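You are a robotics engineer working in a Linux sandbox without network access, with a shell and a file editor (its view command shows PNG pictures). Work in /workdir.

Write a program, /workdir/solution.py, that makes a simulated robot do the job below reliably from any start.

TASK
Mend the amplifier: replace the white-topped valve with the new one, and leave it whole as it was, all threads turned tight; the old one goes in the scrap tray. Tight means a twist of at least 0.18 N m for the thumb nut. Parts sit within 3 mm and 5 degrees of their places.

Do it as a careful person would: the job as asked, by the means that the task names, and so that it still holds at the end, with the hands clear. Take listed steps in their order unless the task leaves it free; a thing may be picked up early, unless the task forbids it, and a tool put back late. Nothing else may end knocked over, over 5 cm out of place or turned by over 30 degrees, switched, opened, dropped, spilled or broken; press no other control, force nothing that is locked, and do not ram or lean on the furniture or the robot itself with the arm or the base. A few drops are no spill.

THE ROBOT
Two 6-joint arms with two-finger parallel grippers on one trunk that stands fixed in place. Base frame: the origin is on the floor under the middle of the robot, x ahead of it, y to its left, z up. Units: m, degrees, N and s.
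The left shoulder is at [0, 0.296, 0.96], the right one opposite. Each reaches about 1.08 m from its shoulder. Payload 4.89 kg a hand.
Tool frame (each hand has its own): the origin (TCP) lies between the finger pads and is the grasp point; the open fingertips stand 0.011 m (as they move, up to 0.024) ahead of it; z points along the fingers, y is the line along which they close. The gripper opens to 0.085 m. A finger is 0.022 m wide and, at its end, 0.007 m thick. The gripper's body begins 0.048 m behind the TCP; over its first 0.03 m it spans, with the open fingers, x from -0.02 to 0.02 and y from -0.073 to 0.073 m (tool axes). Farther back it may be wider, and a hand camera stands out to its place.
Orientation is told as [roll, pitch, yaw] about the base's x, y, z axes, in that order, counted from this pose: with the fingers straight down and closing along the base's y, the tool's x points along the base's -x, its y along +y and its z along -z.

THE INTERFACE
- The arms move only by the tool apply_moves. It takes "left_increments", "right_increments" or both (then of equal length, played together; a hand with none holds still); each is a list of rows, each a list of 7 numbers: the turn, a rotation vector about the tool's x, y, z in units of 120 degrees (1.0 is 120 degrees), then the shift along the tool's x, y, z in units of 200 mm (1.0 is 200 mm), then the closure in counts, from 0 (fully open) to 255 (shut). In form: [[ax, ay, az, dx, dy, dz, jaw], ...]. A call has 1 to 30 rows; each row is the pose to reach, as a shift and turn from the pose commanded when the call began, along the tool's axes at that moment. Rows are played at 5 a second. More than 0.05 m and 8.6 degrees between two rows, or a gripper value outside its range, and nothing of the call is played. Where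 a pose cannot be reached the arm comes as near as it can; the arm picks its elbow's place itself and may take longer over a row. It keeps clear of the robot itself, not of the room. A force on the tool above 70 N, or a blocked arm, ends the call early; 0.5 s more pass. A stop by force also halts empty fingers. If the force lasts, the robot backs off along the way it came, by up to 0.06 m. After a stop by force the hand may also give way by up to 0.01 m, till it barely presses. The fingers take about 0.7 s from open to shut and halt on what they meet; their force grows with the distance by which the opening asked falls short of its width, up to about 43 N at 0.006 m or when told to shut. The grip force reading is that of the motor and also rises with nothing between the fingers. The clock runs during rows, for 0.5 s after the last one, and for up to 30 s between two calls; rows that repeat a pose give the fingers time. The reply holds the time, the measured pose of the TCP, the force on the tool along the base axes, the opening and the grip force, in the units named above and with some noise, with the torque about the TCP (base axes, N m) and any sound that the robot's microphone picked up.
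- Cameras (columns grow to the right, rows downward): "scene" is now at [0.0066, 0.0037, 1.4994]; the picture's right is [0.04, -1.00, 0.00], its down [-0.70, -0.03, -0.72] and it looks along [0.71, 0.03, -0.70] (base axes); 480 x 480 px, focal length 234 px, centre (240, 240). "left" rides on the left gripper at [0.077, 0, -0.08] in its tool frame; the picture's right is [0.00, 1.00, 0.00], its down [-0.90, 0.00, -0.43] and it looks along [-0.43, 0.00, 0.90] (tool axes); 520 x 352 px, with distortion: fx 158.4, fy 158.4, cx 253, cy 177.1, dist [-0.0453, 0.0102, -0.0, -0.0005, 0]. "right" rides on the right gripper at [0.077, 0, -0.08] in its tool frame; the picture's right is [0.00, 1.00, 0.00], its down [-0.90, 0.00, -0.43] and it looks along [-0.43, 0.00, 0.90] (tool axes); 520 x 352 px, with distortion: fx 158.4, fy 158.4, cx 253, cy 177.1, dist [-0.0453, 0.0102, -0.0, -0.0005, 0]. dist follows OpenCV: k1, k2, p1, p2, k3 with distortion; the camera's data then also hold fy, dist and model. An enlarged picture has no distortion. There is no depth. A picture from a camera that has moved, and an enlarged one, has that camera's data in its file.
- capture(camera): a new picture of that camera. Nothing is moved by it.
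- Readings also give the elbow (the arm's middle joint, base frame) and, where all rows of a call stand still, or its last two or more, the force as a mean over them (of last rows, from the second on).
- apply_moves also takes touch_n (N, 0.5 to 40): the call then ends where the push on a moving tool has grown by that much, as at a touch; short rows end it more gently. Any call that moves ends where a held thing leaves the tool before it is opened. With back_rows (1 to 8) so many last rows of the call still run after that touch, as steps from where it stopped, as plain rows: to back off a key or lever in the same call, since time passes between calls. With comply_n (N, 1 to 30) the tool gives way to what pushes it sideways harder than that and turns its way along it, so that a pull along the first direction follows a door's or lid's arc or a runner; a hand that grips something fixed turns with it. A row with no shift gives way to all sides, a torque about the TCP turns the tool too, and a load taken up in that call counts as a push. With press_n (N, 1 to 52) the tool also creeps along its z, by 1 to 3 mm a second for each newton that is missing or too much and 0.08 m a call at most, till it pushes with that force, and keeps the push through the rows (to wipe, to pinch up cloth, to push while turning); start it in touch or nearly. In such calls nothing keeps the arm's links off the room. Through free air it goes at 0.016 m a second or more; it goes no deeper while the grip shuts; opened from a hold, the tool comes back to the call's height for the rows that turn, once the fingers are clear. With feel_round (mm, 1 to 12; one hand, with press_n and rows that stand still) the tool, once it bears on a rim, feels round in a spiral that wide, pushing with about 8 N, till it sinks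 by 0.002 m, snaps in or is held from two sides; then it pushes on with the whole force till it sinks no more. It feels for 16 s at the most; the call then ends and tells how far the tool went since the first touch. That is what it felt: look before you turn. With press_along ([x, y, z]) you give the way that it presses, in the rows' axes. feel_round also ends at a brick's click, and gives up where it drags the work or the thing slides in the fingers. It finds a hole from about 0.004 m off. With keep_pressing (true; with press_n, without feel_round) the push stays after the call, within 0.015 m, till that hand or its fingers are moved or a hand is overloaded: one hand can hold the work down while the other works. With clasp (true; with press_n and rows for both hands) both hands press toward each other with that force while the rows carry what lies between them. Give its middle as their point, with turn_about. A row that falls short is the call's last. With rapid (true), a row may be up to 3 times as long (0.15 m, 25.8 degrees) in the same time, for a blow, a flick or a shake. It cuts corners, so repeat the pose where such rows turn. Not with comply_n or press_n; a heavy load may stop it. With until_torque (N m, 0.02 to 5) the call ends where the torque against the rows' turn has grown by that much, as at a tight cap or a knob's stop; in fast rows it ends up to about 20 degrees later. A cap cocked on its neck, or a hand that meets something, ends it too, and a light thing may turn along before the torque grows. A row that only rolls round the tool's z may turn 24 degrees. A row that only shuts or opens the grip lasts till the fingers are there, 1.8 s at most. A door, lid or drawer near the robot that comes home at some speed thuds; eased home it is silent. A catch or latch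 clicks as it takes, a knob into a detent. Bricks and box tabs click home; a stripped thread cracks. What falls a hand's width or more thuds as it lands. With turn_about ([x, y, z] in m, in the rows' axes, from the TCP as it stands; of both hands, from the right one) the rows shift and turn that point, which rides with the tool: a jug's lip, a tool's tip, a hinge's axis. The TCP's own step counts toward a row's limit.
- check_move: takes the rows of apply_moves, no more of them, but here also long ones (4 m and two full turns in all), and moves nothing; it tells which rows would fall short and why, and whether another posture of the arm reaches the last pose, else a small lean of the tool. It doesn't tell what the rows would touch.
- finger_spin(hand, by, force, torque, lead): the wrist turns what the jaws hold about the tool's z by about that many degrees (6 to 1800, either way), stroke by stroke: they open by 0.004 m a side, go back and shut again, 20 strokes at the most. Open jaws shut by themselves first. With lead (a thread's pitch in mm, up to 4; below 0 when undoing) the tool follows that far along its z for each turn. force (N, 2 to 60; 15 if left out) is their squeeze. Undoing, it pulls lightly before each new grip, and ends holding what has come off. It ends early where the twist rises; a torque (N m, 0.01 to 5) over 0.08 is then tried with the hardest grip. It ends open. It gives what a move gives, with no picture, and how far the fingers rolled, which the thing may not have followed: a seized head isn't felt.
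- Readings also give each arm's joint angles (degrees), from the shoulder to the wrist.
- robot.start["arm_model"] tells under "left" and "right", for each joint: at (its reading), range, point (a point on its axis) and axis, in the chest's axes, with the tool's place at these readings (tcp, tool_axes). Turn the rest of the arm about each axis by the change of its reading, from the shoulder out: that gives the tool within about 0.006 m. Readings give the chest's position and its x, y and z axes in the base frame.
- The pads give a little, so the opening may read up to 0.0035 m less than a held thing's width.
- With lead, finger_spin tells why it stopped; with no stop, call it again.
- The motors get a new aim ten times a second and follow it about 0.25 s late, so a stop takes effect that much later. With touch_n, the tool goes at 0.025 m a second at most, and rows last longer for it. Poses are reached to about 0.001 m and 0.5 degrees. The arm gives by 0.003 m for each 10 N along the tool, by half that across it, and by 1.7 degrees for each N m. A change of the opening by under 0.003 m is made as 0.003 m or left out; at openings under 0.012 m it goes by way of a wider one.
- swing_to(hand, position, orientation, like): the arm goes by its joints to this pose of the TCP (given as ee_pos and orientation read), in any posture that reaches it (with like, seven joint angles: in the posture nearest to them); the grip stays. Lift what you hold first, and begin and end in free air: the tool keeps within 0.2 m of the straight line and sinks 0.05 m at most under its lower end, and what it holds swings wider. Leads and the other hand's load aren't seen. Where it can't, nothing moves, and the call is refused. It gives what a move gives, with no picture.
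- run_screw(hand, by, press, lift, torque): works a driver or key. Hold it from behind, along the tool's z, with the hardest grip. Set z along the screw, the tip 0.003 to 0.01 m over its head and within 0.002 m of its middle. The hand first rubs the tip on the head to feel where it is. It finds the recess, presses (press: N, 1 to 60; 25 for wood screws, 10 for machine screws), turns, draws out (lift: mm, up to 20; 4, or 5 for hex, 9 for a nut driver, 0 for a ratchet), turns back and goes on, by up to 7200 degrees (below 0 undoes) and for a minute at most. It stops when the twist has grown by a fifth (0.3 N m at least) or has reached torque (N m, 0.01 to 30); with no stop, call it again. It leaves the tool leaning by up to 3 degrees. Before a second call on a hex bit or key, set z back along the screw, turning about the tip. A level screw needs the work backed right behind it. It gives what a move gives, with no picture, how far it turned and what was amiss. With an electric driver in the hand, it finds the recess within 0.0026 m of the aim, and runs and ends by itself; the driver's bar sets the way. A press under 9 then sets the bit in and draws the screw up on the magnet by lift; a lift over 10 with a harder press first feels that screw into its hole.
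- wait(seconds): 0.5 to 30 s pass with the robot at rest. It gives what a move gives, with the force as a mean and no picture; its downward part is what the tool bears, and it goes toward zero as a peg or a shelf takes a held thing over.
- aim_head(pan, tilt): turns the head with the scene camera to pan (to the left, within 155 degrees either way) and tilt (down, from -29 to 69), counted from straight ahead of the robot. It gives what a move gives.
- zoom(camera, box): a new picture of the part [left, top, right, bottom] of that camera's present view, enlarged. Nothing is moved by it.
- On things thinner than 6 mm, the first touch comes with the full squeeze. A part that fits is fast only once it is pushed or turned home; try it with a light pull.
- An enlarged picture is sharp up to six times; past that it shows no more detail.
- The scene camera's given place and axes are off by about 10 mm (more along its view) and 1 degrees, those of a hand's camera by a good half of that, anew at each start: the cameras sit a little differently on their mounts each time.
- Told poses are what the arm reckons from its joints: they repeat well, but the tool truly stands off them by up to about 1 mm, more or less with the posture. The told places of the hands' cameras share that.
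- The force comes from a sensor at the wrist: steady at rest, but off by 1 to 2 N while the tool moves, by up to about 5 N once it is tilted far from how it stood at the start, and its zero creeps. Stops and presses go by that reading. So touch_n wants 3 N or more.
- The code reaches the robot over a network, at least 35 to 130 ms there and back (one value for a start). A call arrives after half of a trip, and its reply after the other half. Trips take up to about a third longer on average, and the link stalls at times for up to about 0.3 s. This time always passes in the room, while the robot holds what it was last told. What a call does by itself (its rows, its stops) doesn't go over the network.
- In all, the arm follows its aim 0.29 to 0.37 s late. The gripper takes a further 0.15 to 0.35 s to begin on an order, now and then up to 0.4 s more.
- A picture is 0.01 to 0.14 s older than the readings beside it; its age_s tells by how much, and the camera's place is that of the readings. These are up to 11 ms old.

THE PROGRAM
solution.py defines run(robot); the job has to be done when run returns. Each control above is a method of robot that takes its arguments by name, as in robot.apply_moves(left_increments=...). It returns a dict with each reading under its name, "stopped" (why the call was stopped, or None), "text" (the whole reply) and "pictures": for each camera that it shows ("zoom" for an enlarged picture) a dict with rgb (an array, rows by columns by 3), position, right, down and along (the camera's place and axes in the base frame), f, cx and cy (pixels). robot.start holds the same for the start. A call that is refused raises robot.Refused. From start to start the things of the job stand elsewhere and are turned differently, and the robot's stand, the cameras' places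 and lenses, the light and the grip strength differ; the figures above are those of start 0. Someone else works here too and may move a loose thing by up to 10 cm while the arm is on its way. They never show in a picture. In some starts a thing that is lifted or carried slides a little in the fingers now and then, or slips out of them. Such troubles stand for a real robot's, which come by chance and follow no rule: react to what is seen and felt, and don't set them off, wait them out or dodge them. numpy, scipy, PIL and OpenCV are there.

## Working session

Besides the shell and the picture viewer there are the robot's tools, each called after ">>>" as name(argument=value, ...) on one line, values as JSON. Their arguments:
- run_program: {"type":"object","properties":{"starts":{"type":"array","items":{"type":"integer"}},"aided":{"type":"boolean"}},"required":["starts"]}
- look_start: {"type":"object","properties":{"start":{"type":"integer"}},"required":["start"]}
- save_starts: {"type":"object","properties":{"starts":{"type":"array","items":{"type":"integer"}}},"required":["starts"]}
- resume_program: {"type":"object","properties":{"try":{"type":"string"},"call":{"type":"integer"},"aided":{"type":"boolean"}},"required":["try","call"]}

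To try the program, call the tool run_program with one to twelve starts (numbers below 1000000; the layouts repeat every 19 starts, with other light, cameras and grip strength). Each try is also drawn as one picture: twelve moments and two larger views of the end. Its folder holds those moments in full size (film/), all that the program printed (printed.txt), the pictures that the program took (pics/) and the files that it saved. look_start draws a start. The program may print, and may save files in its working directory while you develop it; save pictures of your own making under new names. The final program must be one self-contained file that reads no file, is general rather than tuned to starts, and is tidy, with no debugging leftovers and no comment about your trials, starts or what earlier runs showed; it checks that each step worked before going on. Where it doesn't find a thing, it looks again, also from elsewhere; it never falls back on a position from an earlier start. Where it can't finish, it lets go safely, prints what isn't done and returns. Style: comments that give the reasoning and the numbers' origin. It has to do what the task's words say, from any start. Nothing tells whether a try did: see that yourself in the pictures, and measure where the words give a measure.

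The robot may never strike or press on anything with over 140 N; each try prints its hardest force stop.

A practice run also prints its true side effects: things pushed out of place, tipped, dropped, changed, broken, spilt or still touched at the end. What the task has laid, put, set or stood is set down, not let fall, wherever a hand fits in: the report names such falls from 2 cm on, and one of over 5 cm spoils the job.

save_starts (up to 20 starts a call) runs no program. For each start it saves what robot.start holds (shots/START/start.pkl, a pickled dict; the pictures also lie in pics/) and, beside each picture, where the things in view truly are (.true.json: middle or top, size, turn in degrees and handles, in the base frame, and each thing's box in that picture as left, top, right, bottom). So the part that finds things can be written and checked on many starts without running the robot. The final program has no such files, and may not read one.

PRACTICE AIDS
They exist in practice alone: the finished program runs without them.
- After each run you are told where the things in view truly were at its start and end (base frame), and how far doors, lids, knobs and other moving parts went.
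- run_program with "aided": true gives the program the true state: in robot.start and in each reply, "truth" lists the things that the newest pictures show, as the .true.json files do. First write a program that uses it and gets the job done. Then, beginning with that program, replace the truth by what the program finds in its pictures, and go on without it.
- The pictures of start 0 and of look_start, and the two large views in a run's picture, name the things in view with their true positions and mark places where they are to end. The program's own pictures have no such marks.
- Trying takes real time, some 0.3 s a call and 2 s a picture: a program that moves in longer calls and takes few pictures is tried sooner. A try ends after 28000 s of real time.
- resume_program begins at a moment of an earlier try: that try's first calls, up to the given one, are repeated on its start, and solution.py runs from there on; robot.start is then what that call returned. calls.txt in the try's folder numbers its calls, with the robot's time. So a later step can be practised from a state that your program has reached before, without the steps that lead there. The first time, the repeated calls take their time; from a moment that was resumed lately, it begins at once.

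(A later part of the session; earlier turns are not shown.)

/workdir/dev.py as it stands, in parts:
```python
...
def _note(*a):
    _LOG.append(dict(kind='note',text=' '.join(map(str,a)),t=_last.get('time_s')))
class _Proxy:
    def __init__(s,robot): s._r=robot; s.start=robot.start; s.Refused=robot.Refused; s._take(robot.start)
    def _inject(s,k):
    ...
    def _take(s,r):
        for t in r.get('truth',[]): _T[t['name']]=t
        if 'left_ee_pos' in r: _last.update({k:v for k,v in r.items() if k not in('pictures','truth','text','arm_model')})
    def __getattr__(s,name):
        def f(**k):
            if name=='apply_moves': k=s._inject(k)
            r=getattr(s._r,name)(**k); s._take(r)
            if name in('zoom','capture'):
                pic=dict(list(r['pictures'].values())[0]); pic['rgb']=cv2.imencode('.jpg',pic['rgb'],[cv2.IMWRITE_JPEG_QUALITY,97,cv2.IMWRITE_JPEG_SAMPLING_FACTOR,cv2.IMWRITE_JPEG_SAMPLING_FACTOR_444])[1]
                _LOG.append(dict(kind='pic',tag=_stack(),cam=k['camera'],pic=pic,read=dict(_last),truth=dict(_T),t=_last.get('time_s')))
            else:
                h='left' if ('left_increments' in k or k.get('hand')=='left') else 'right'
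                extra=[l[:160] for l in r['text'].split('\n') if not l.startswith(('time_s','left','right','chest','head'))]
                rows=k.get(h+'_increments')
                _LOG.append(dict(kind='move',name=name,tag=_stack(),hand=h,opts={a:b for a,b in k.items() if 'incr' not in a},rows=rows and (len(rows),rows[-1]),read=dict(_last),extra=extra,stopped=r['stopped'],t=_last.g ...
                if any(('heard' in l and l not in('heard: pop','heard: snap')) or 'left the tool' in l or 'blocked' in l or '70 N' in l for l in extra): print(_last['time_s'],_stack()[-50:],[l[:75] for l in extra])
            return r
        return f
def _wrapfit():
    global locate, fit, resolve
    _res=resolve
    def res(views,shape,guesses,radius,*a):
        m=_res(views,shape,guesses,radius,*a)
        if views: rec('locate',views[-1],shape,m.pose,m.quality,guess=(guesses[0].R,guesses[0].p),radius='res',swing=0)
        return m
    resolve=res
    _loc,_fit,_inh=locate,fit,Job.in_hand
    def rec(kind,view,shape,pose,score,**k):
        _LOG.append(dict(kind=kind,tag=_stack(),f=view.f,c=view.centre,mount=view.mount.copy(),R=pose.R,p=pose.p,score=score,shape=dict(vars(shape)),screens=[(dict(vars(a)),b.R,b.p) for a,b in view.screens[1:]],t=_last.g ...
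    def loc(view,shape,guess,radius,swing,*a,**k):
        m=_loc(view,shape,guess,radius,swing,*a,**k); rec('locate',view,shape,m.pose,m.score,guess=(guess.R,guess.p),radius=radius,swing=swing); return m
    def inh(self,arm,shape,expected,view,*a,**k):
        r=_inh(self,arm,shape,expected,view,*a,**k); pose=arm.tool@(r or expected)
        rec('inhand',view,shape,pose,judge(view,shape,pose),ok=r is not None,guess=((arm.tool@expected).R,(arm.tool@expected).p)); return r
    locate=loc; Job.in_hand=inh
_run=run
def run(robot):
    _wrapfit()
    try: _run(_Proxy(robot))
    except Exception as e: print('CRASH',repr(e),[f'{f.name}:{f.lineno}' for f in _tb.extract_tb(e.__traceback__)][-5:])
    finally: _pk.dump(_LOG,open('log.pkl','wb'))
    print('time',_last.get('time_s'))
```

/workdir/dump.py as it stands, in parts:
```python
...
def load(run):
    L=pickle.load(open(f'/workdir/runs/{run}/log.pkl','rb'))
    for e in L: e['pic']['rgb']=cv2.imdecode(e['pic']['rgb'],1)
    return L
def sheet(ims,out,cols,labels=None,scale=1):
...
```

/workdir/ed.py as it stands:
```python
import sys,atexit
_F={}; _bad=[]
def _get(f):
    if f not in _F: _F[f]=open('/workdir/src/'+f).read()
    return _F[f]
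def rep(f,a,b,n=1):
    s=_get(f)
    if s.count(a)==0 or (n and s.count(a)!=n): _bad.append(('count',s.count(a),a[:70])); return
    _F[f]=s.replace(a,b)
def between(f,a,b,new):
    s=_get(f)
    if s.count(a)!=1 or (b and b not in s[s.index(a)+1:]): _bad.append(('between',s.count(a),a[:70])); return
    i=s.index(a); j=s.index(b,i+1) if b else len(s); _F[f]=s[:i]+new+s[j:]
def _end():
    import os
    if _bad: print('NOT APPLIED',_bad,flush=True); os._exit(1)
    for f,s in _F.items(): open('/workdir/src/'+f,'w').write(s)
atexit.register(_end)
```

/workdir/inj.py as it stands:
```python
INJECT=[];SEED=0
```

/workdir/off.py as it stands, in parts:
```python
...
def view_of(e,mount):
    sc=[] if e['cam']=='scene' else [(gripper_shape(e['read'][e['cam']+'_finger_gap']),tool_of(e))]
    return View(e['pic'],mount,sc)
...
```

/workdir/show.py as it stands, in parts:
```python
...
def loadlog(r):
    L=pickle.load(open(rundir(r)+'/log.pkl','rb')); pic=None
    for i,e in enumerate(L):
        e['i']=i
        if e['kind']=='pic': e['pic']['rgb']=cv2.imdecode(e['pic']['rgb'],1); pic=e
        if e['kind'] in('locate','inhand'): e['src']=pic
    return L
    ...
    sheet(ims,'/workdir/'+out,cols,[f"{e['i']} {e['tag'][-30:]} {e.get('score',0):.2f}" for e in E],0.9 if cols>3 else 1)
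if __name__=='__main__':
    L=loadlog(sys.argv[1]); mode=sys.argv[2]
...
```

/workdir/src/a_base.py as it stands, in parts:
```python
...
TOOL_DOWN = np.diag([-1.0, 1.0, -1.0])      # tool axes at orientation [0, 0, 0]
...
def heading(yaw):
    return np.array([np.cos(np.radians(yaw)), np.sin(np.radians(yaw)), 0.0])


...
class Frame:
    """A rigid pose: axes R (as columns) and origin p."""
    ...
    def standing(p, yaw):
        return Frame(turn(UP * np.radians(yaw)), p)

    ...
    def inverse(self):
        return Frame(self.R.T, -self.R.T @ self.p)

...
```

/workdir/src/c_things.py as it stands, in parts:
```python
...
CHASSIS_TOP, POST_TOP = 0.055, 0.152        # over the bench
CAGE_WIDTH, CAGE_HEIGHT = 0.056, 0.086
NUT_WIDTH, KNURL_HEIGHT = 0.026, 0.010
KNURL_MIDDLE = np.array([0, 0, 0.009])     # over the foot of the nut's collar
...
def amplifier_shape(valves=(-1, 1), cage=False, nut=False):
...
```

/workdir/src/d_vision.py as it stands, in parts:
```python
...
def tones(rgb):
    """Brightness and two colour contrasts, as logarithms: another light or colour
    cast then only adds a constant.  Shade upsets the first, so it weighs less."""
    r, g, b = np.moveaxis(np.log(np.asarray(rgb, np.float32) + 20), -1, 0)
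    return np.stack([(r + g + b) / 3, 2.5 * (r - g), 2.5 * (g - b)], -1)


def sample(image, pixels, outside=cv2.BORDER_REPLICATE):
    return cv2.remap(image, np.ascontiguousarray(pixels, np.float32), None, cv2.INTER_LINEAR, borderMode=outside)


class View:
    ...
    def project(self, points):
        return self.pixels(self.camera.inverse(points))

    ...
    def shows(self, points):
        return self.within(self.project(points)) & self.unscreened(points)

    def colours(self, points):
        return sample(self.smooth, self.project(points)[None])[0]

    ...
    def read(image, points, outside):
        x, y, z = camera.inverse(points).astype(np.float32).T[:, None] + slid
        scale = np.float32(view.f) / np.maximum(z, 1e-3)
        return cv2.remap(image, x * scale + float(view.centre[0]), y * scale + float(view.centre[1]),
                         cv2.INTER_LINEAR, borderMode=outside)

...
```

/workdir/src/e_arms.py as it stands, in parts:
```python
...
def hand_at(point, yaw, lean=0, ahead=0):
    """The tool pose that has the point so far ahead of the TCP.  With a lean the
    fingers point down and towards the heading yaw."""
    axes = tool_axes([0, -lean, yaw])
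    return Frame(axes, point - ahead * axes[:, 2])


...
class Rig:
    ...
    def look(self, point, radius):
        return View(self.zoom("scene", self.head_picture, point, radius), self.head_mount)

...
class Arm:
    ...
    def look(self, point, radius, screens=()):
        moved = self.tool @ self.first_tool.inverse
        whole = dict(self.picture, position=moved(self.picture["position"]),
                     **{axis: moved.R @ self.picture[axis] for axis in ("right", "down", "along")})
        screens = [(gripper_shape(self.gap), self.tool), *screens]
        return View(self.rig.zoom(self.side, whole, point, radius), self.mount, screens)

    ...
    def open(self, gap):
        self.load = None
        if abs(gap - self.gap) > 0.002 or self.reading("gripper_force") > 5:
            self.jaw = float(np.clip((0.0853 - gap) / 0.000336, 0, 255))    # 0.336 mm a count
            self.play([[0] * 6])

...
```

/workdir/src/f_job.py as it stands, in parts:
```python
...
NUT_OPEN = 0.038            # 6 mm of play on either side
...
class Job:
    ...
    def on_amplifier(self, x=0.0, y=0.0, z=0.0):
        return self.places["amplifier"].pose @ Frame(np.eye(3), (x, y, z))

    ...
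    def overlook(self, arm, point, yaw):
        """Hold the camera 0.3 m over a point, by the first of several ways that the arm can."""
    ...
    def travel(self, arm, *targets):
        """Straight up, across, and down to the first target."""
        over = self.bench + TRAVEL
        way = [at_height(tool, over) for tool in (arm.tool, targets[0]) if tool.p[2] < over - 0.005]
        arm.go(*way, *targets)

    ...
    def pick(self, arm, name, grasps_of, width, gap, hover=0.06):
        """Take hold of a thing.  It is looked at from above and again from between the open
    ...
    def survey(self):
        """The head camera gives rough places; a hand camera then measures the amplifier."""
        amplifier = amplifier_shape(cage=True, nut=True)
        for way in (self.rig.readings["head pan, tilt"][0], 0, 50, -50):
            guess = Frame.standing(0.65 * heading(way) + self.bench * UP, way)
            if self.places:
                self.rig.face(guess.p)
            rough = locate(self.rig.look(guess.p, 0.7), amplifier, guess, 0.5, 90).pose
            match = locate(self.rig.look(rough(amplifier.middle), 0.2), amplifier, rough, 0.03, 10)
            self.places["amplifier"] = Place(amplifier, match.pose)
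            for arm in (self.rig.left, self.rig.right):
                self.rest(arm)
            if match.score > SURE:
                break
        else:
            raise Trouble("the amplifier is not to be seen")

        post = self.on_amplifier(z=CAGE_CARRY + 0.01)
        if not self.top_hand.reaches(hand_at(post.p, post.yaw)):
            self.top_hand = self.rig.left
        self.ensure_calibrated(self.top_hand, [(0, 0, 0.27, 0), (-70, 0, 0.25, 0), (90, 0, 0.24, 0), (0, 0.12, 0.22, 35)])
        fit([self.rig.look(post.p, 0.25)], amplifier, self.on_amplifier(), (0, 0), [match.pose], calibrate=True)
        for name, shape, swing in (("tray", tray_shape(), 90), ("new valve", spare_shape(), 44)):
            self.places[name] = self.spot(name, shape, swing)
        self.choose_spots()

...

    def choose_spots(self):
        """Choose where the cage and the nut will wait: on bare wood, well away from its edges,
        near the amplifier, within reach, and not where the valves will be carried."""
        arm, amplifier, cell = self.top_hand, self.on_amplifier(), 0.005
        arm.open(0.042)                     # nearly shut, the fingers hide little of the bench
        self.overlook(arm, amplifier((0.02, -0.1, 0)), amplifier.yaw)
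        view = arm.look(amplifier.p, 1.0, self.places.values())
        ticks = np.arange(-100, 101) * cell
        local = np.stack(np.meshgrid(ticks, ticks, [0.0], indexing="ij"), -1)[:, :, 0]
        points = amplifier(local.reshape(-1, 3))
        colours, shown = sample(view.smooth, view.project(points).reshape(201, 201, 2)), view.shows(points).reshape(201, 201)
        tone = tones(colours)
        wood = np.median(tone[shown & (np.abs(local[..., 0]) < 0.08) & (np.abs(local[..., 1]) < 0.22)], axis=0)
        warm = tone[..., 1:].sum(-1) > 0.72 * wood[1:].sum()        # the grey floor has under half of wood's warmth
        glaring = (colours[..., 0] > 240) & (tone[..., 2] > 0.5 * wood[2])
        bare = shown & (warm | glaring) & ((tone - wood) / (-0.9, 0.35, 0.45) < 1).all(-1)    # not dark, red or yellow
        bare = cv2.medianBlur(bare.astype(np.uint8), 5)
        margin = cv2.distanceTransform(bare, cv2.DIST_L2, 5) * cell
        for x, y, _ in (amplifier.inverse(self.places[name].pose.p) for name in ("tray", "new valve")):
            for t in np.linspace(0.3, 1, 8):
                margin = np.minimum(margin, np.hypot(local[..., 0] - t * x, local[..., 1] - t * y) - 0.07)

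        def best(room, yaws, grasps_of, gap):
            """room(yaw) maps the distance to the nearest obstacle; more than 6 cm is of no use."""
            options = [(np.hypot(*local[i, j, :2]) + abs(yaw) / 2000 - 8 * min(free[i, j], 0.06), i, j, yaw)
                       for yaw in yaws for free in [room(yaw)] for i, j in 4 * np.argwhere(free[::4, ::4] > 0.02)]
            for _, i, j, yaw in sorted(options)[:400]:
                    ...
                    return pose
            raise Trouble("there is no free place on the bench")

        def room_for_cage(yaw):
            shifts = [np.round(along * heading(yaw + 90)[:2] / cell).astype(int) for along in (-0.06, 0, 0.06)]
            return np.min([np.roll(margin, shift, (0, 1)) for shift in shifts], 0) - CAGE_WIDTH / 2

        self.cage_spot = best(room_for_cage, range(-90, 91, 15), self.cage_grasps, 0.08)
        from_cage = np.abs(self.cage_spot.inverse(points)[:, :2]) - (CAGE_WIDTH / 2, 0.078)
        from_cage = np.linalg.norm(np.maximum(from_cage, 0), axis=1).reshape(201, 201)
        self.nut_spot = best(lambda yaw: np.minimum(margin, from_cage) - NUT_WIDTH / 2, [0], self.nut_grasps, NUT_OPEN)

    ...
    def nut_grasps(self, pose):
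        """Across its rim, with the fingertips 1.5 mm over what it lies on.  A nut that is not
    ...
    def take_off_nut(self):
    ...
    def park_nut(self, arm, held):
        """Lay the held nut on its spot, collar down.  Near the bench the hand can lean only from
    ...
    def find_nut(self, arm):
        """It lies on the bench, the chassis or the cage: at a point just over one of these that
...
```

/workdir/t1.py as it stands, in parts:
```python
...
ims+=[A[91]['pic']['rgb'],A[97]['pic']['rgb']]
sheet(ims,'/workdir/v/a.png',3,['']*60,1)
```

>>> run_program(starts=[2], aided=true)

```text
start 2: the program ran to its end; ended at 166 s after 80 calls; force stops 0; side effects: none; picture: runs/028_start2/film.png
truly, at the start (base frame, m): guitar amplifier middle [0.637, -0.14, 0.926], turned -78.0 degrees; valve cage middle [0.617, -0.145, 0.948], turned -78.0 degrees; brown output valve middle [0.626, -0.187, 0.934], turned -78.0 degrees; new valve middle [0.78, 0.091, 0.904], turned -94.0 degrees; thumb nut middle [0.617, -0.145, 0.998], turned -78.0 degrees; white-topped valve middle [0.608, -0.103, 0.937], turned -78.0 degrees; scrap top [0.677, 0.293, 0.854], turned -120.0 degrees
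truly, at the end (base frame, m): guitar amplifier middle [0.637, -0.14, 0.926], turned -78.0 degrees; valve cage middle [0.617, -0.145, 0.948], turned -78.0 degrees; brown output valve middle [0.626, -0.187, 0.934], turned -78.0 degrees; new valve middle [0.78, 0.091, 0.904], turned -94.0 degrees; thumb nut middle [0.669, -0.324, 0.862], turned 145.0 degrees; white-topped valve middle [0.608, -0.103, 0.937], turned -78.0 degrees; scrap top [0.677, 0.293, 0.854], turned -120.0 degrees; guitar pick middle [0.859, -0.275, 0.857], turned -70.0 degrees; guitar pick middle [0.889, -0.306, 0.857], turned -30.0 degrees; tuner power key middle [0.886, -0.215, 0.875], slid to -0.0 (shut 0.0, open 0.002); guitar tuner middle [0.9, -0.18, 0.865], turned -90.0 degrees; electric guitar middle [1.026, -0.329, 0.883], turned -90.0 degrees; offcut dish middle [0.905, 0.02, 0.871], turned -90.0 degrees
truly, parts that move: tuner power key slides from 0 (shut) to 2 (open) mm: -0 at the start, -0 to -0 on the way, -0 at the end
0 seen [ 745. -362.  858.] 0 0 [0.745, -0.362, 0.857] 0
165.6 park_nut/carry_nut/carry ['stopped in row 27 (right hand): the held thing left the tool; the commanded']
Stopped, because . Not done: ex.
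time 165.6
```

```bash
cd /workdir && python3 show.py 028_start2 all 94 125 | cut -c1-170; cat > exa.py <<'E'
def _ex(self):
    self.survey(); self.take_off_nut(); arm=self.top_hand
    T=Frame(TOOL_DOWN,2*KNURL_MIDDLE); flip=True
    for k in range(8):
        pose=self.places['nut'].pose
        print(k,'seen',np.round(pose((0,0,.007))*1000),round(pose.tilt),_T['thumb nut']['centre'],_T['thumb nut']['tilt'])
        if pose.tilt>160: flip=False
        if pose.tilt<10 and not flip: break
        try:
            held=self.pick(arm,'nut',lambda pose:self.nut_grasps(pose@T if flip else pose),NUT_WIDTH,NUT_OPEN)
            self.park_nut(arm,held@T if flip else held)
        except Slipped: self.find_nut(arm)
Job.steps=lambda self:[('ex',lambda:_ex(self))]
E
python3 build.py inj.py dev.py exa.py
```

```text
94 157.9 pick r n11 [744.9 -368.4 882.4] [0.0 -30.2 89.6] F[-0.2 0.8 0.4] Tz-0.03 g38.0/0 {'touch_n': 5}  
96 157.9 pick/see LOC r r0.008 s=0.82 d[-0.1 0.2 0.4] 0.0 tilt0.0 thumb nu err[-0.4 0.1 0.4] 112.9 tt0
97 159.4 pick r n1 [744.9 -368.5 882.6] [0.0 -30.2 89.6] F[-0.6 0.9 0.7] Tz-0.06 g25.7/26   
98 165.6 carry_nut/carry r n30 [740.6 -378.3 919.1] [-0.2 26.3 -35.7] F[-0.4 0.8 -0.4] Tz-0.01 g16.5/0  STOP ['stopped in row 27 (right hand): the held thing left the too
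1642 lines
```

>>> run_program(starts=[2,3], aided=true)

```text
start 2: the program ran to its end; ended at 333 s after 164 calls; force stops 0; side effects: none; picture: runs/029_start2/film.png
truly, at the start (base frame, m): guitar amplifier middle [0.637, -0.14, 0.926], turned -78.0 degrees; valve cage middle [0.617, -0.145, 0.948], turned -78.0 degrees; brown output valve middle [0.626, -0.187, 0.934], turned -78.0 degrees; new valve middle [0.78, 0.091, 0.904], turned -94.0 degrees; thumb nut middle [0.617, -0.145, 0.998], turned -78.0 degrees; white-topped valve middle [0.608, -0.103, 0.937], turned -78.0 degrees; scrap top [0.677, 0.293, 0.854], turned -120.0 degrees
truly, at the end (base frame, m): guitar amplifier middle [0.637, -0.14, 0.926], turned -78.0 degrees; valve cage middle [0.617, -0.145, 0.948], turned -78.0 degrees; brown output valve middle [0.626, -0.187, 0.934], turned -78.0 degrees; new valve middle [0.78, 0.091, 0.904], turned -94.0 degrees; thumb nut middle [0.745, -0.361, 0.857], turned 157.0 degrees; white-topped valve middle [0.608, -0.103, 0.937], turned -78.0 degrees; scrap top [0.677, 0.293, 0.854], turned -120.0 degrees; guitar pick middle [0.859, -0.275, 0.857], turned -70.0 degrees; guitar pick middle [0.889, -0.306, 0.857], turned -30.0 degrees; tuner power key middle [0.886, -0.215, 0.875], slid to -0.0 (shut 0.0, open 0.002); guitar tuner middle [0.9, -0.18, 0.865], turned -90.0 degrees; electric guitar middle [1.026, -0.329, 0.883], turned -90.0 degrees
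truly, parts that move: tuner power key slides from 0 (shut) to 2 (open) mm: -0 at the start, -0 to -0 on the way, -0 at the end
0 seen [ 745. -362.  856.] 0 [0.745, -0.363, 0.857] 0
1 seen [ 745. -362.  863.] 90 [0.746, -0.362, 0.862] 90
2 seen [ 745. -360.  856.] 178 [0.745, -0.36, 0.857] 180
3 seen [ 745. -364.  862.] 91 [0.746, -0.364, 0.862] 90
4 seen [ 744. -361.  857.] 1 [0.745, -0.361, 0.857] 0
The amplifier is mended.
time 333.2

start 3: the program ran to its end; ended at 38 s after 20 calls; force stops 0; side effects: none; picture: runs/029_start3/film.png
truly, at the start (base frame, m): guitar amplifier middle [0.678, -0.069, 0.926], turned -114.0 degrees; valve cage middle [0.659, -0.061, 0.948], turned -114.0 degrees; brown output valve middle [0.642, -0.1, 0.934], turned -114.0 degrees; new valve middle [0.667, 0.138, 0.904], turned -82.0 degrees; thumb nut middle [0.659, -0.061, 0.998], turned -114.0 degrees; white-topped valve middle [0.676, -0.021, 0.937], turned -114.0 degrees; scrap top [0.746, 0.277, 0.854], turned -78.0 degrees; valve holder middle [0.667, 0.138, 0.861], turned -82.0 degrees; scrap tray middle [0.746, 0.277, 0.865], turned -78.0 degrees
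truly, at the end (base frame, m): guitar amplifier middle [0.678, -0.069, 0.926], turned -114.0 degrees; valve cage middle [0.659, -0.061, 0.948], turned -114.0 degrees; brown output valve middle [0.642, -0.1, 0.934], turned -114.0 degrees; new valve middle [0.667, 0.138, 0.904], turned -82.0 degrees; thumb nut middle [0.659, -0.061, 0.998], turned -114.0 degrees; white-topped valve middle [0.676, -0.021, 0.937], turned -114.0 degrees; scrap top [0.746, 0.277, 0.854], turned -78.0 degrees; tuner power key middle [0.886, -0.215, 0.875], slid to -0.0 (shut 0.0, open 0.002); guitar pick middle [0.859, -0.275, 0.857], turned -70.0 degrees; guitar tuner middle [0.9, -0.18, 0.865], turned -90.0 degrees; valve holder middle [0.667, 0.138, 0.861], turned -82.0 degrees; guitar pick middle [0.89, -0.306, 0.857], turned -30.0 degrees; offcut dish middle [0.905, 0.02, 0.871], turned -90.0 degrees
truly, parts that move: tuner power key slides from 0 (shut) to 2 (open) mm: -0 at the start, -0 to -0 on the way, -0 at the end; low e string tuning key turns from -3600 (shut) to 1080 (open) degrees: 0 at the start, 0 to 0 on the way, 0 at the end
Stopped, because there is no free place on the bench. Not done: ex.
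time 38.4
```

```bash
cd /workdir && cat > t2.py <<'E'
exec(open('show.py').read().split("if __name__")[0])
import glob
ims=[]
for r in sys.argv[1:]:
    A=loadlog(r); e=[e for e in A if e['kind']=='pic' and e['tag'].endswith('choose_spots')][0]
    c=[x for x in A if x['kind']=='locate' and x['tag'].endswith('calibrate') and x['i']<e['i']][-1]
    view=view_of(e,c['mount']); t=e['truth']['guitar amplifier']; p=np.array(t['centre'])-0.021*heading(t['yaw']+90); p[2]=.85
    amplifier=Frame.standing(p,t['yaw']+90); view.screens.append((amplifier_shape(cage=True),amplifier)); cell=0.005
    src=open('src/f_job.py').read(); i=src.index('        ticks = np.arange(-100, 101)'); j=src.index('        margin = cv2.distanceT')
    import textwrap; exec(textwrap.dedent(src[i:j]))
    im=colours.astype(np.uint8).copy(); im2=im.copy(); im2[bare==0]//=3; im2[~shown]=(0,0,90)
    ims+=[cv2.resize(x[::-1,::-1][30:160],None,fx=1.9,fy=1.9) for x in(im,im2)]; print(r,wood)
sheet(ims,'/workdir/v/a.png',4,['']*60,1)
E
python3 t2.py 029_start3 019_start3 029_start2 019_start9 017_start0 017_start5 017_start7 016_start8
```

```text
029_start3 [4.9747 0.5984 0.821 ]
019_start3 [5.0459 0.6019 0.8218]
029_start2 [5.0623 0.4432 0.7314]
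019_start9 [5.3649 0.4118 0.7859]Traceback (most recent call last):
  File "/workdir/t2.py", line 5, in <module>
    A=loadlog(r); e=[e for e in A if e['kind']=='pic' and e['tag'].endswith('choose_spots')][0]
                    ~~~~~~~~~~~~~~~~~~~~~~~~~~~~~~~~~~~~~~~~~~~~~~~~~~~~~~~~~~~~~~~~~~~~~~~~^^^
IndexError: list index out of range
```

View /workdir/v/a.png

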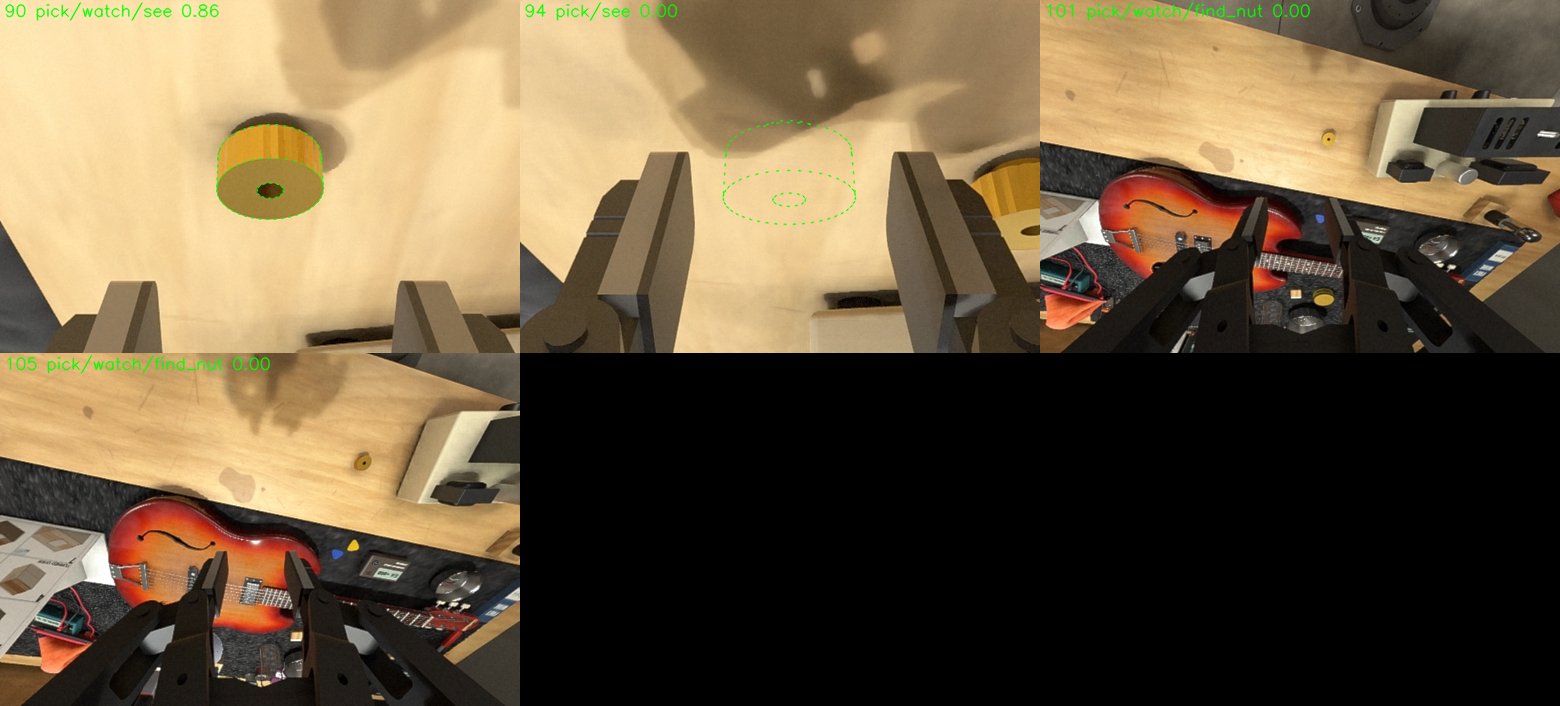

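```bash
cd /workdir && python3 t2.py 029_start3 019_start3 029_start2 019_start9
```

```text
029_start3 [4.9747 0.5984 0.821 ]
019_start3 [5.0459 0.6019 0.8218]
029_start2 [5.0623 0.4432 0.7314]
019_start9 [5.3649 0.4118 0.7859]
```

View /workdir/v/a.png

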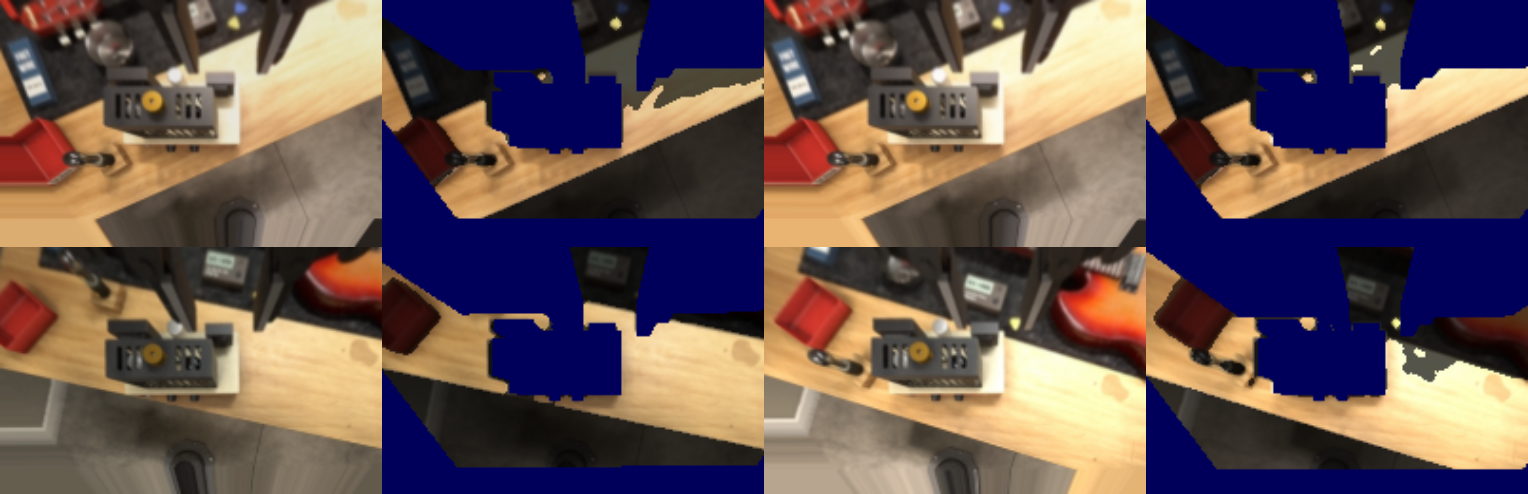

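```bash
cd /workdir && cat > p1.py <<'E'
from ed import *
between('f_job.py','    def choose_spots','        for x, y, _ in (amplifier.inverse','''    def bare_wood(self, arm, points):
        """Which points of the bench show plain wood, from over the amplifier's one end or the other."""
        amplifier, bare = self.on_amplifier(), np.zeros(points.shape[:2], bool)
        near = (np.abs(amplifier.inverse(points)[..., :2]) < (0.08, 0.22)).all(-1)
        arm.open(0.042)                     # nearly shut, the fingers hide little
        for side in (1, -1):
            with suppress(Trouble):
                self.overlook(arm, amplifier.p + (0.07, 0.15 * side, 0), 0)
            view = arm.look(amplifier.p, 1.0, self.places.values())
            colours, shown = sample(view.smooth, view.project(points)), view.shows(points.reshape(-1, 3)).reshape(near.shape)
            tone = tones(colours)
            if (shown & near).any():
                wood = np.median(tone[shown & near], axis=0)
                warm = tone[..., 1:].sum(-1) > 0.72 * wood[1:].sum()    # the grey floor has under half of wood's warmth
                plain = ((tone - wood) / (-0.9, 0.35, 0.45) < 1).all(-1)    # not dark, red or yellow
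                bare |= shown & plain & (warm | (colours[..., 0] > 240))    # glare bleaches it
        return cv2.medianBlur(bare.astype(np.uint8), 5)

    def choose_spots(self):
        """Choose where the cage and the nut will wait: on bare wood, well away from its edges,
        near the amplifier, within reach, and not where the valves will be carried."""
        arm, amplifier, cell = self.top_hand, self.on_amplifier(), 0.005
        ticks = np.arange(-100, 101) * cell
        local = np.stack(np.meshgrid(ticks, ticks, [0.0], indexing="ij"), -1)[:, :, 0]
        margin = cv2.distanceTransform(self.bare_wood(arm, amplifier(local)), cv2.DIST_L2, 5) * cell
''')
rep('f_job.py','''        from_cage = np.abs(self.cage_spot.inverse(points)[:, :2]) - (CAGE_WIDTH / 2, 0.078)
        from_cage = np.linalg.norm(np.maximum(from_cage, 0), axis=1).reshape(201, 201)
''','''        from_cage = np.abs(self.cage_spot.inverse(amplifier(local))[..., :2]) - (CAGE_WIDTH / 2, CAGE_LENGTH / 2)
        from_cage = np.linalg.norm(np.maximum(from_cage, 0), axis=-1)
''')
rep('c_things.py','CAGE_WIDTH, CAGE_HEIGHT = 0.056, 0.086','CAGE_WIDTH, CAGE_LENGTH, CAGE_HEIGHT = 0.056, 0.156, 0.086')
E
python3 p1.py && python3 build.py inj.py dev.py
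```

```text
1634 lines
```

>>> run_program(starts=[3,9,5], aided=true)

```text
start 3: the program ran to its end; ended at 167 s after 82 calls; force stops 0; side effects: none; picture: runs/030_start3/film.png
truly, at the start (base frame, m): guitar amplifier middle [0.678, -0.069, 0.926], turned -114.0 degrees; valve cage middle [0.659, -0.061, 0.948], turned -114.0 degrees; brown output valve middle [0.642, -0.1, 0.934], turned -114.0 degrees; new valve middle [0.667, 0.138, 0.904], turned -82.0 degrees; thumb nut middle [0.659, -0.061, 0.998], turned -114.0 degrees; white-topped valve middle [0.676, -0.021, 0.937], turned -114.0 degrees; scrap top [0.746, 0.277, 0.854], turned -78.0 degrees; valve holder middle [0.667, 0.138, 0.861], turned -82.0 degrees; scrap tray middle [0.746, 0.277, 0.865], turned -78.0 degrees
truly, at the end (base frame, m): guitar amplifier middle [0.678, -0.069, 0.926], turned -114.0 degrees; valve cage middle [0.567, -0.348, 0.88], turned -83.0 degrees; brown output valve middle [0.642, -0.1, 0.934], turned -114.0 degrees; new valve middle [0.667, 0.138, 0.904], turned -82.0 degrees; thumb nut middle [0.744, -0.317, 0.857], turned 89.0 degrees; white-topped valve middle [0.676, -0.021, 0.937], turned -114.0 degrees; scrap top [0.746, 0.277, 0.854], turned -78.0 degrees; guitar pick middle [0.859, -0.275, 0.857], turned -70.0 degrees; guitar pick middle [0.89, -0.306, 0.857], turned -30.0 degrees; tuner power key middle [0.886, -0.215, 0.875], slid to -0.0 (shut 0.0, open 0.002); guitar tuner middle [0.9, -0.18, 0.865], turned -90.0 degrees; electric guitar middle [1.026, -0.328, 0.883], turned -90.0 degrees
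truly, parts that move: tuner power key slides from 0 (shut) to 2 (open) mm: -0 at the start, -0 to -0 on the way, -0 at the end; low e string tuning key turns from -3600 (shut) to 1080 (open) degrees: 0 at the start, 0 to 0 on the way, 0 at the end; a string tuning key turns from -3600 (shut) to 1080 (open) degrees: 0 at the start, 0 to 0 on the way, 0 at the end; d string tuning key turns from -3600 (shut) to 1080 (open) degrees: 0 at the start, 0 to 0 on the way, 0 at the end
166.9 take_off_cage/carry ['heard: thud', 'stopped in row 25 (right hand): the held thing left the tool; the commanded']
Stopped, because cage fell. Not done: take off the cage; put the white-topped valve in the tray; fit the new valve; put the cage back; put the nut back and tighten it.
time 166.9

start 9: the program ran to its end; ended at 284 s after 142 calls; force stops 0; side effects: none; picture: runs/030_start9/film.png
truly, at the start (base frame, m): guitar amplifier middle [0.696, -0.061, 0.926], turned -73.0 degrees; valve cage middle [0.676, -0.067, 0.948], turned -73.0 degrees; brown output valve middle [0.689, -0.108, 0.934], turned -73.0 degrees; new valve middle [0.632, 0.154, 0.904], turned -106.0 degrees; thumb nut middle [0.676, -0.067, 0.998], turned -73.0 degrees; white-topped valve middle [0.664, -0.026, 0.937], turned -73.0 degrees; scrap top [0.728, 0.298, 0.854], turned -109.0 degrees; valve holder middle [0.632, 0.154, 0.861], turned -106.0 degrees; scrap tray middle [0.728, 0.298, 0.865], turned -109.0 degrees
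truly, at the end (base frame, m): guitar amplifier middle [0.696, -0.061, 0.926], turned -73.0 degrees; valve cage middle [0.671, -0.321, 0.893], turned -58.0 degrees; brown output valve middle [0.689, -0.108, 0.934], turned -73.0 degrees; new valve middle [0.632, 0.154, 0.904], turned -106.0 degrees; thumb nut middle [0.76, -0.27, 0.857], turned -169.0 degrees; white-topped valve middle [0.664, -0.026, 0.937], turned -73.0 degrees; scrap top [0.728, 0.298, 0.854], turned -109.0 degrees; guitar pick middle [0.859, -0.175, 0.857], turned -70.0 degrees; guitar pick middle [0.889, -0.206, 0.857], turned -30.0 degrees; guitar tuner middle [0.9, -0.08, 0.865], turned -90.0 degrees; electric guitar middle [1.026, -0.229, 0.883], turned -90.0 degrees; offcut dish middle [0.905, 0.12, 0.871], turned -90.0 degrees; braided pickup lead middle [1.123, -0.52, 0.889]; valve holder middle [0.632, 0.154, 0.861], turned -106.0 degrees
truly, parts that move: tuner power key slides from 0 (shut) to 2 (open) mm: -0 at the start, -0 to -0 on the way, -0 at the end; low e string tuning key turns from -3600 (shut) to 1080 (open) degrees: 0 at the start, 0 to 0 on the way, 0 at the end; a string tuning key turns from -3600 (shut) to 1080 (open) degrees: 0 at the start, 0 to 0 on the way, 0 at the end; d string tuning key turns from -3600 (shut) to 1080 (open) degrees: 0 at the start, 0 to 0 on the way, 0 at the end
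Stopped, because the nut cannot be laid aside. Not done: take off the cage; put the white-topped valve in the tray; fit the new valve; put the cage back; put the nut back and tighten it.
time 283.7

start 5: the program ran to its end; ended at 445 s after 220 calls; force stops 0; side effects: none; picture: runs/030_start5/film.png
truly, at the start (base frame, m): guitar amplifier middle [0.651, -0.058, 0.926], turned -77.0 degrees; valve cage middle [0.63, -0.063, 0.948], turned -77.0 degrees; brown output valve middle [0.64, -0.105, 0.934], turned -77.0 degrees; new valve middle [0.601, 0.135, 0.904], turned -114.0 degrees; thumb nut middle [0.63, -0.063, 0.998], turned -77.0 degrees; white-topped valve middle [0.62, -0.021, 0.937], turned -77.0 degrees; scrap top [0.623, 0.297, 0.854], turned -71.0 degrees; valve holder middle [0.601, 0.135, 0.861], turned -114.0 degrees; scrap tray middle [0.623, 0.297, 0.865], turned -71.0 degrees
truly, at the end (base frame, m): guitar amplifier middle [0.651, -0.058, 0.926], turned -77.0 degrees; valve cage middle [0.63, -0.063, 0.948], turned -77.0 degrees; brown output valve middle [0.64, -0.105, 0.934], turned -77.0 degrees; new valve middle [0.62, -0.021, 0.937], turned -77.0 degrees; thumb nut middle [0.63, -0.063, 0.998], turned -104.0 degrees; white-topped valve middle [0.628, 0.299, 0.87], turned 108.0 degrees; scrap top [0.623, 0.297, 0.854], turned -71.0 degrees; scrap tray middle [0.623, 0.297, 0.865], turned -71.0 degrees
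truly, parts that move: tuner power key slides from 0 (shut) to 2 (open) mm: -0 at the start, -0 to -0 on the way, -0 at the end; low e string tuning key turns from -3600 (shut) to 1080 (open) degrees: 0 at the start, 0 to 0 on the way, 0 at the end; a string tuning key turns from -3600 (shut) to 1080 (open) degrees: 0 at the start, 0 to 0 on the way, 0 at the end; d string tuning key turns from -3600 (shut) to 1080 (open) degrees: 0 at the start, 0 to 0 on the way, 0 at the end
The amplifier is mended.
time 445.2
```

```bash
cd /workdir && tail -3 runs/030_start3/calls.txt | cut -c1-200; ls runs/030_start3/film | tail -4; python3 show.py 030_start3 all 100 140 | cut -c1-170 | tail -5
```

```text
80 159.7 s zoom
81 161.4 s apply_moves
82 166.9 s apply_moves
08_110s.png
09_134s.png
10_155s.png
11_167s.png
100 166.9 carry r n26 [646.5 -339.4 980.6] [0.1 -0.1 96.3] F[-0.1 -0.1 -0.3] Tz0.01 g47.3/0  STOP ['heard: thud', 'stopped in row 25 (right hand): the held thing left the
```

View /workdir/runs/030_start3/film.png

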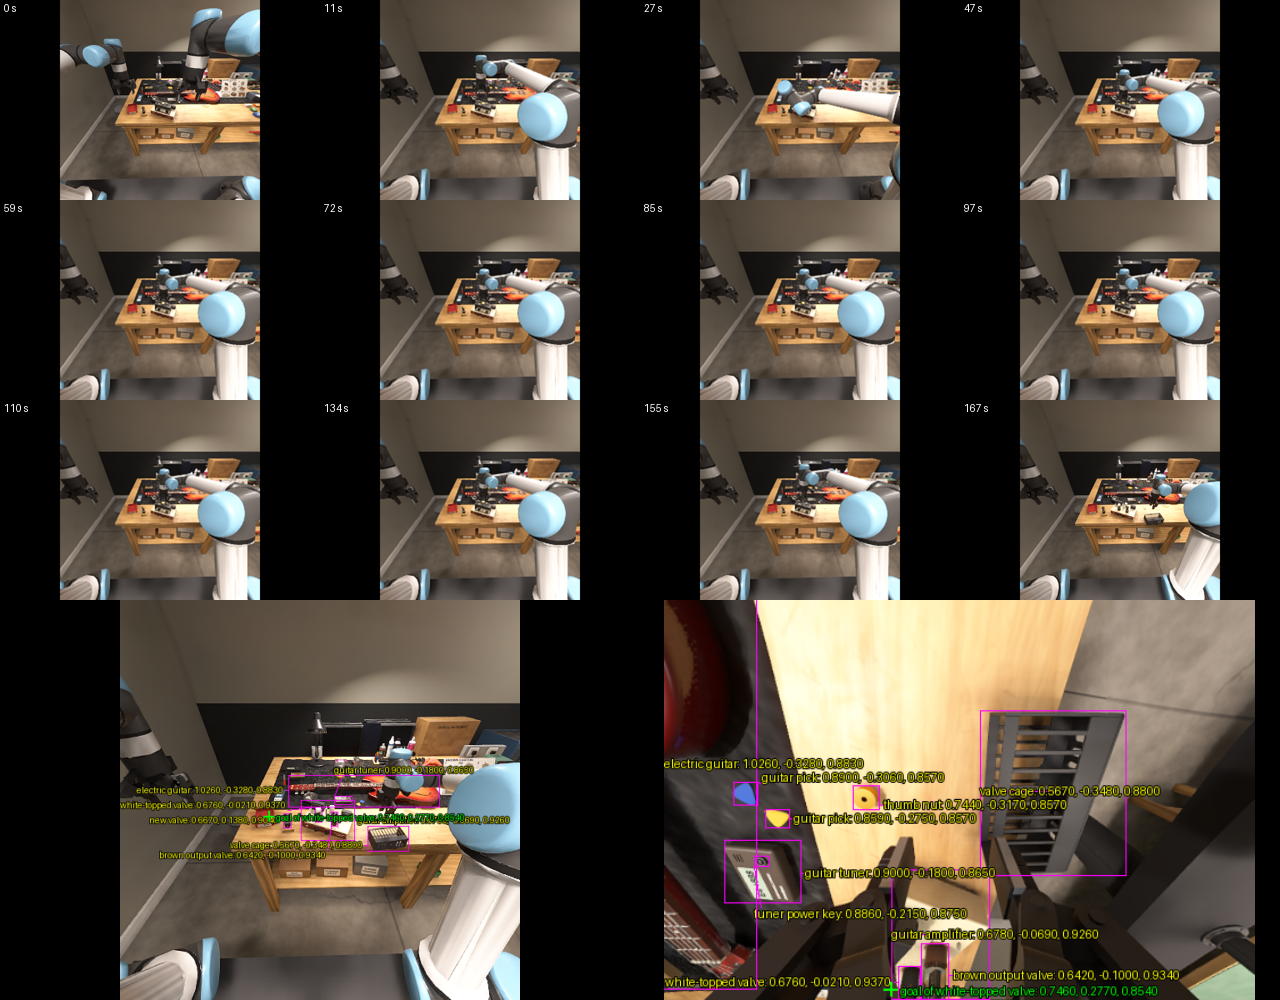

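```bash
cd /workdir && python3 - <<'E'
s=open('dev.py').read()
s=s.replace("            r=getattr(s._r,name)(**k); s._take(r)\n","            r=getattr(s._r,name)(**k); s._take(r); _N[0]+=1\n")
s=s.replace("_run=run\n",'''_N=[0]; _STATES={}; _JOB=[]
import io as _io
def _save(why):
    class P(_pk.Pickler):
        def persistent_id(s,o):
            if isinstance(o,_Proxy): return 'robot'
            if isinstance(o,type) and globals().get(o.__name__) is o: return o.__name__
    if _JOB:
        b=_io.BytesIO(); job=_JOB[0]; r=job.rig.readings; job.rig.readings={k:v for k,v in r.items() if k!='pictures'}
        P(b).dump(job); job.rig.readings=r; _STATES[_N[0]]=b.getvalue(); _note('STATE',_N[0],why)
def _load(robot,path,n):
    class U(_pk.Unpickler):
        def persistent_load(s,k): return robot if k=='robot' else globals()[k]
    job=U(_io.BytesIO(_pk.load(open(path+'/state.pkl','rb'))[n])).load(); _N[0]=n; _JOB[:]=[job]
    _last.update({k:v for k,v in job.rig.readings.items() if k not in('pictures','truth','text','arm_model')}); return job
def _hook():
    init=Job.__init__
    def new(self,robot): init(self,robot); _JOB[:]=[self]
    Job.__init__=new
    def saving(name):
        f=getattr(Job,name)
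        def g(self,*a,**k): _save(name); return f(self,*a,**k)
        setattr(Job,name,g)
    for name in('take_off_cage','scrap_old_valve','fit_new_valve','put_cage_back','put_nut_back','find_nut','find_cage','find_valve'):
        if hasattr(Job,name): saving(name)
_run=run
''')
s=s.replace("    _wrapfit()\n    try: _run(_Proxy(robot))","    _wrapfit(); _hook()\n    try: _run(_Proxy(robot))")
s=s.replace("    finally: _pk.dump(_LOG,open('log.pkl','wb'))","    finally: _pk.dump(_LOG,open('log.pkl','wb')); _pk.dump(_STATES,open('state.pkl','wb'))")
s=s.replace("s._r=robot; s.start=robot.start;","s._r=robot; s.start=dict(robot.start);")
open('dev.py','w').write(s)
E
cat > exb.py <<'E'
def _run(robot):
    now=robot.start; robot.start=_pk.load(open('/workdir/shots/3/start.pkl','rb'))
    job=Job(robot); job.rig.readings=now; arm=job.rig.right; arm.mount[:]=[-0.0003,-0.0032,0.014,0.002,-0.002,-0.002]
    arm.open(0.042); job.travel(arm,hand_at(np.array([0.58,-0.348,1.06]),0)); arm.look(np.array([0.567,-0.348,0.88]),0.12)
    t=_T['valve cage']; print(t); c=np.array(t['centre'])
    for yaw in(60,-60,150): job.travel(arm,hand_at(np.r_[c[:2],1.06],yaw)); arm.look(c,0.11)
E
python3 build.py inj.py dev.py exb.py
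```

```text
1667 lines
```

>>> resume_program(try="030_start3", call=82, aided=true)

```text
start 3: the program ran to its end; ended at 186 s after 10 calls; force stops 0; side effects: none; picture: runs/031_start3/film.png
truly, at the start (base frame, m): guitar amplifier middle [0.678, -0.069, 0.926], turned -114.0 degrees; valve cage middle [0.659, -0.061, 0.948], turned -114.0 degrees; brown output valve middle [0.642, -0.1, 0.934], turned -114.0 degrees; new valve middle [0.667, 0.138, 0.904], turned -82.0 degrees; thumb nut middle [0.659, -0.061, 0.998], turned -114.0 degrees; white-topped valve middle [0.676, -0.021, 0.937], turned -114.0 degrees; scrap top [0.746, 0.277, 0.854], turned -78.0 degrees; valve holder middle [0.667, 0.138, 0.861], turned -82.0 degrees; scrap tray middle [0.746, 0.277, 0.865], turned -78.0 degrees
truly, at the end (base frame, m): guitar amplifier middle [0.678, -0.069, 0.926], turned -114.0 degrees; valve cage middle [0.569, -0.348, 0.878], turned -83.0 degrees; brown output valve middle [0.642, -0.1, 0.934], turned -114.0 degrees; new valve middle [0.667, 0.138, 0.904], turned -82.0 degrees; thumb nut middle [0.744, -0.317, 0.857], turned 89.0 degrees; white-topped valve middle [0.676, -0.021, 0.937], turned -114.0 degrees; scrap top [0.746, 0.277, 0.854], turned -78.0 degrees; guitar pick middle [0.859, -0.275, 0.857], turned -70.0 degrees; guitar pick middle [0.89, -0.306, 0.857], turned -30.0 degrees; guitar tuner middle [0.9, -0.18, 0.865], turned -90.0 degrees
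{'name': 'valve cage', 'centre': [0.569, -0.348, 0.878], 'size': [0.156, 0.056, 0.086], 'yaw': -83.0, 'tilt': 90, 'foot_top_z': [0.85, 0.906]}
time 185.6
```

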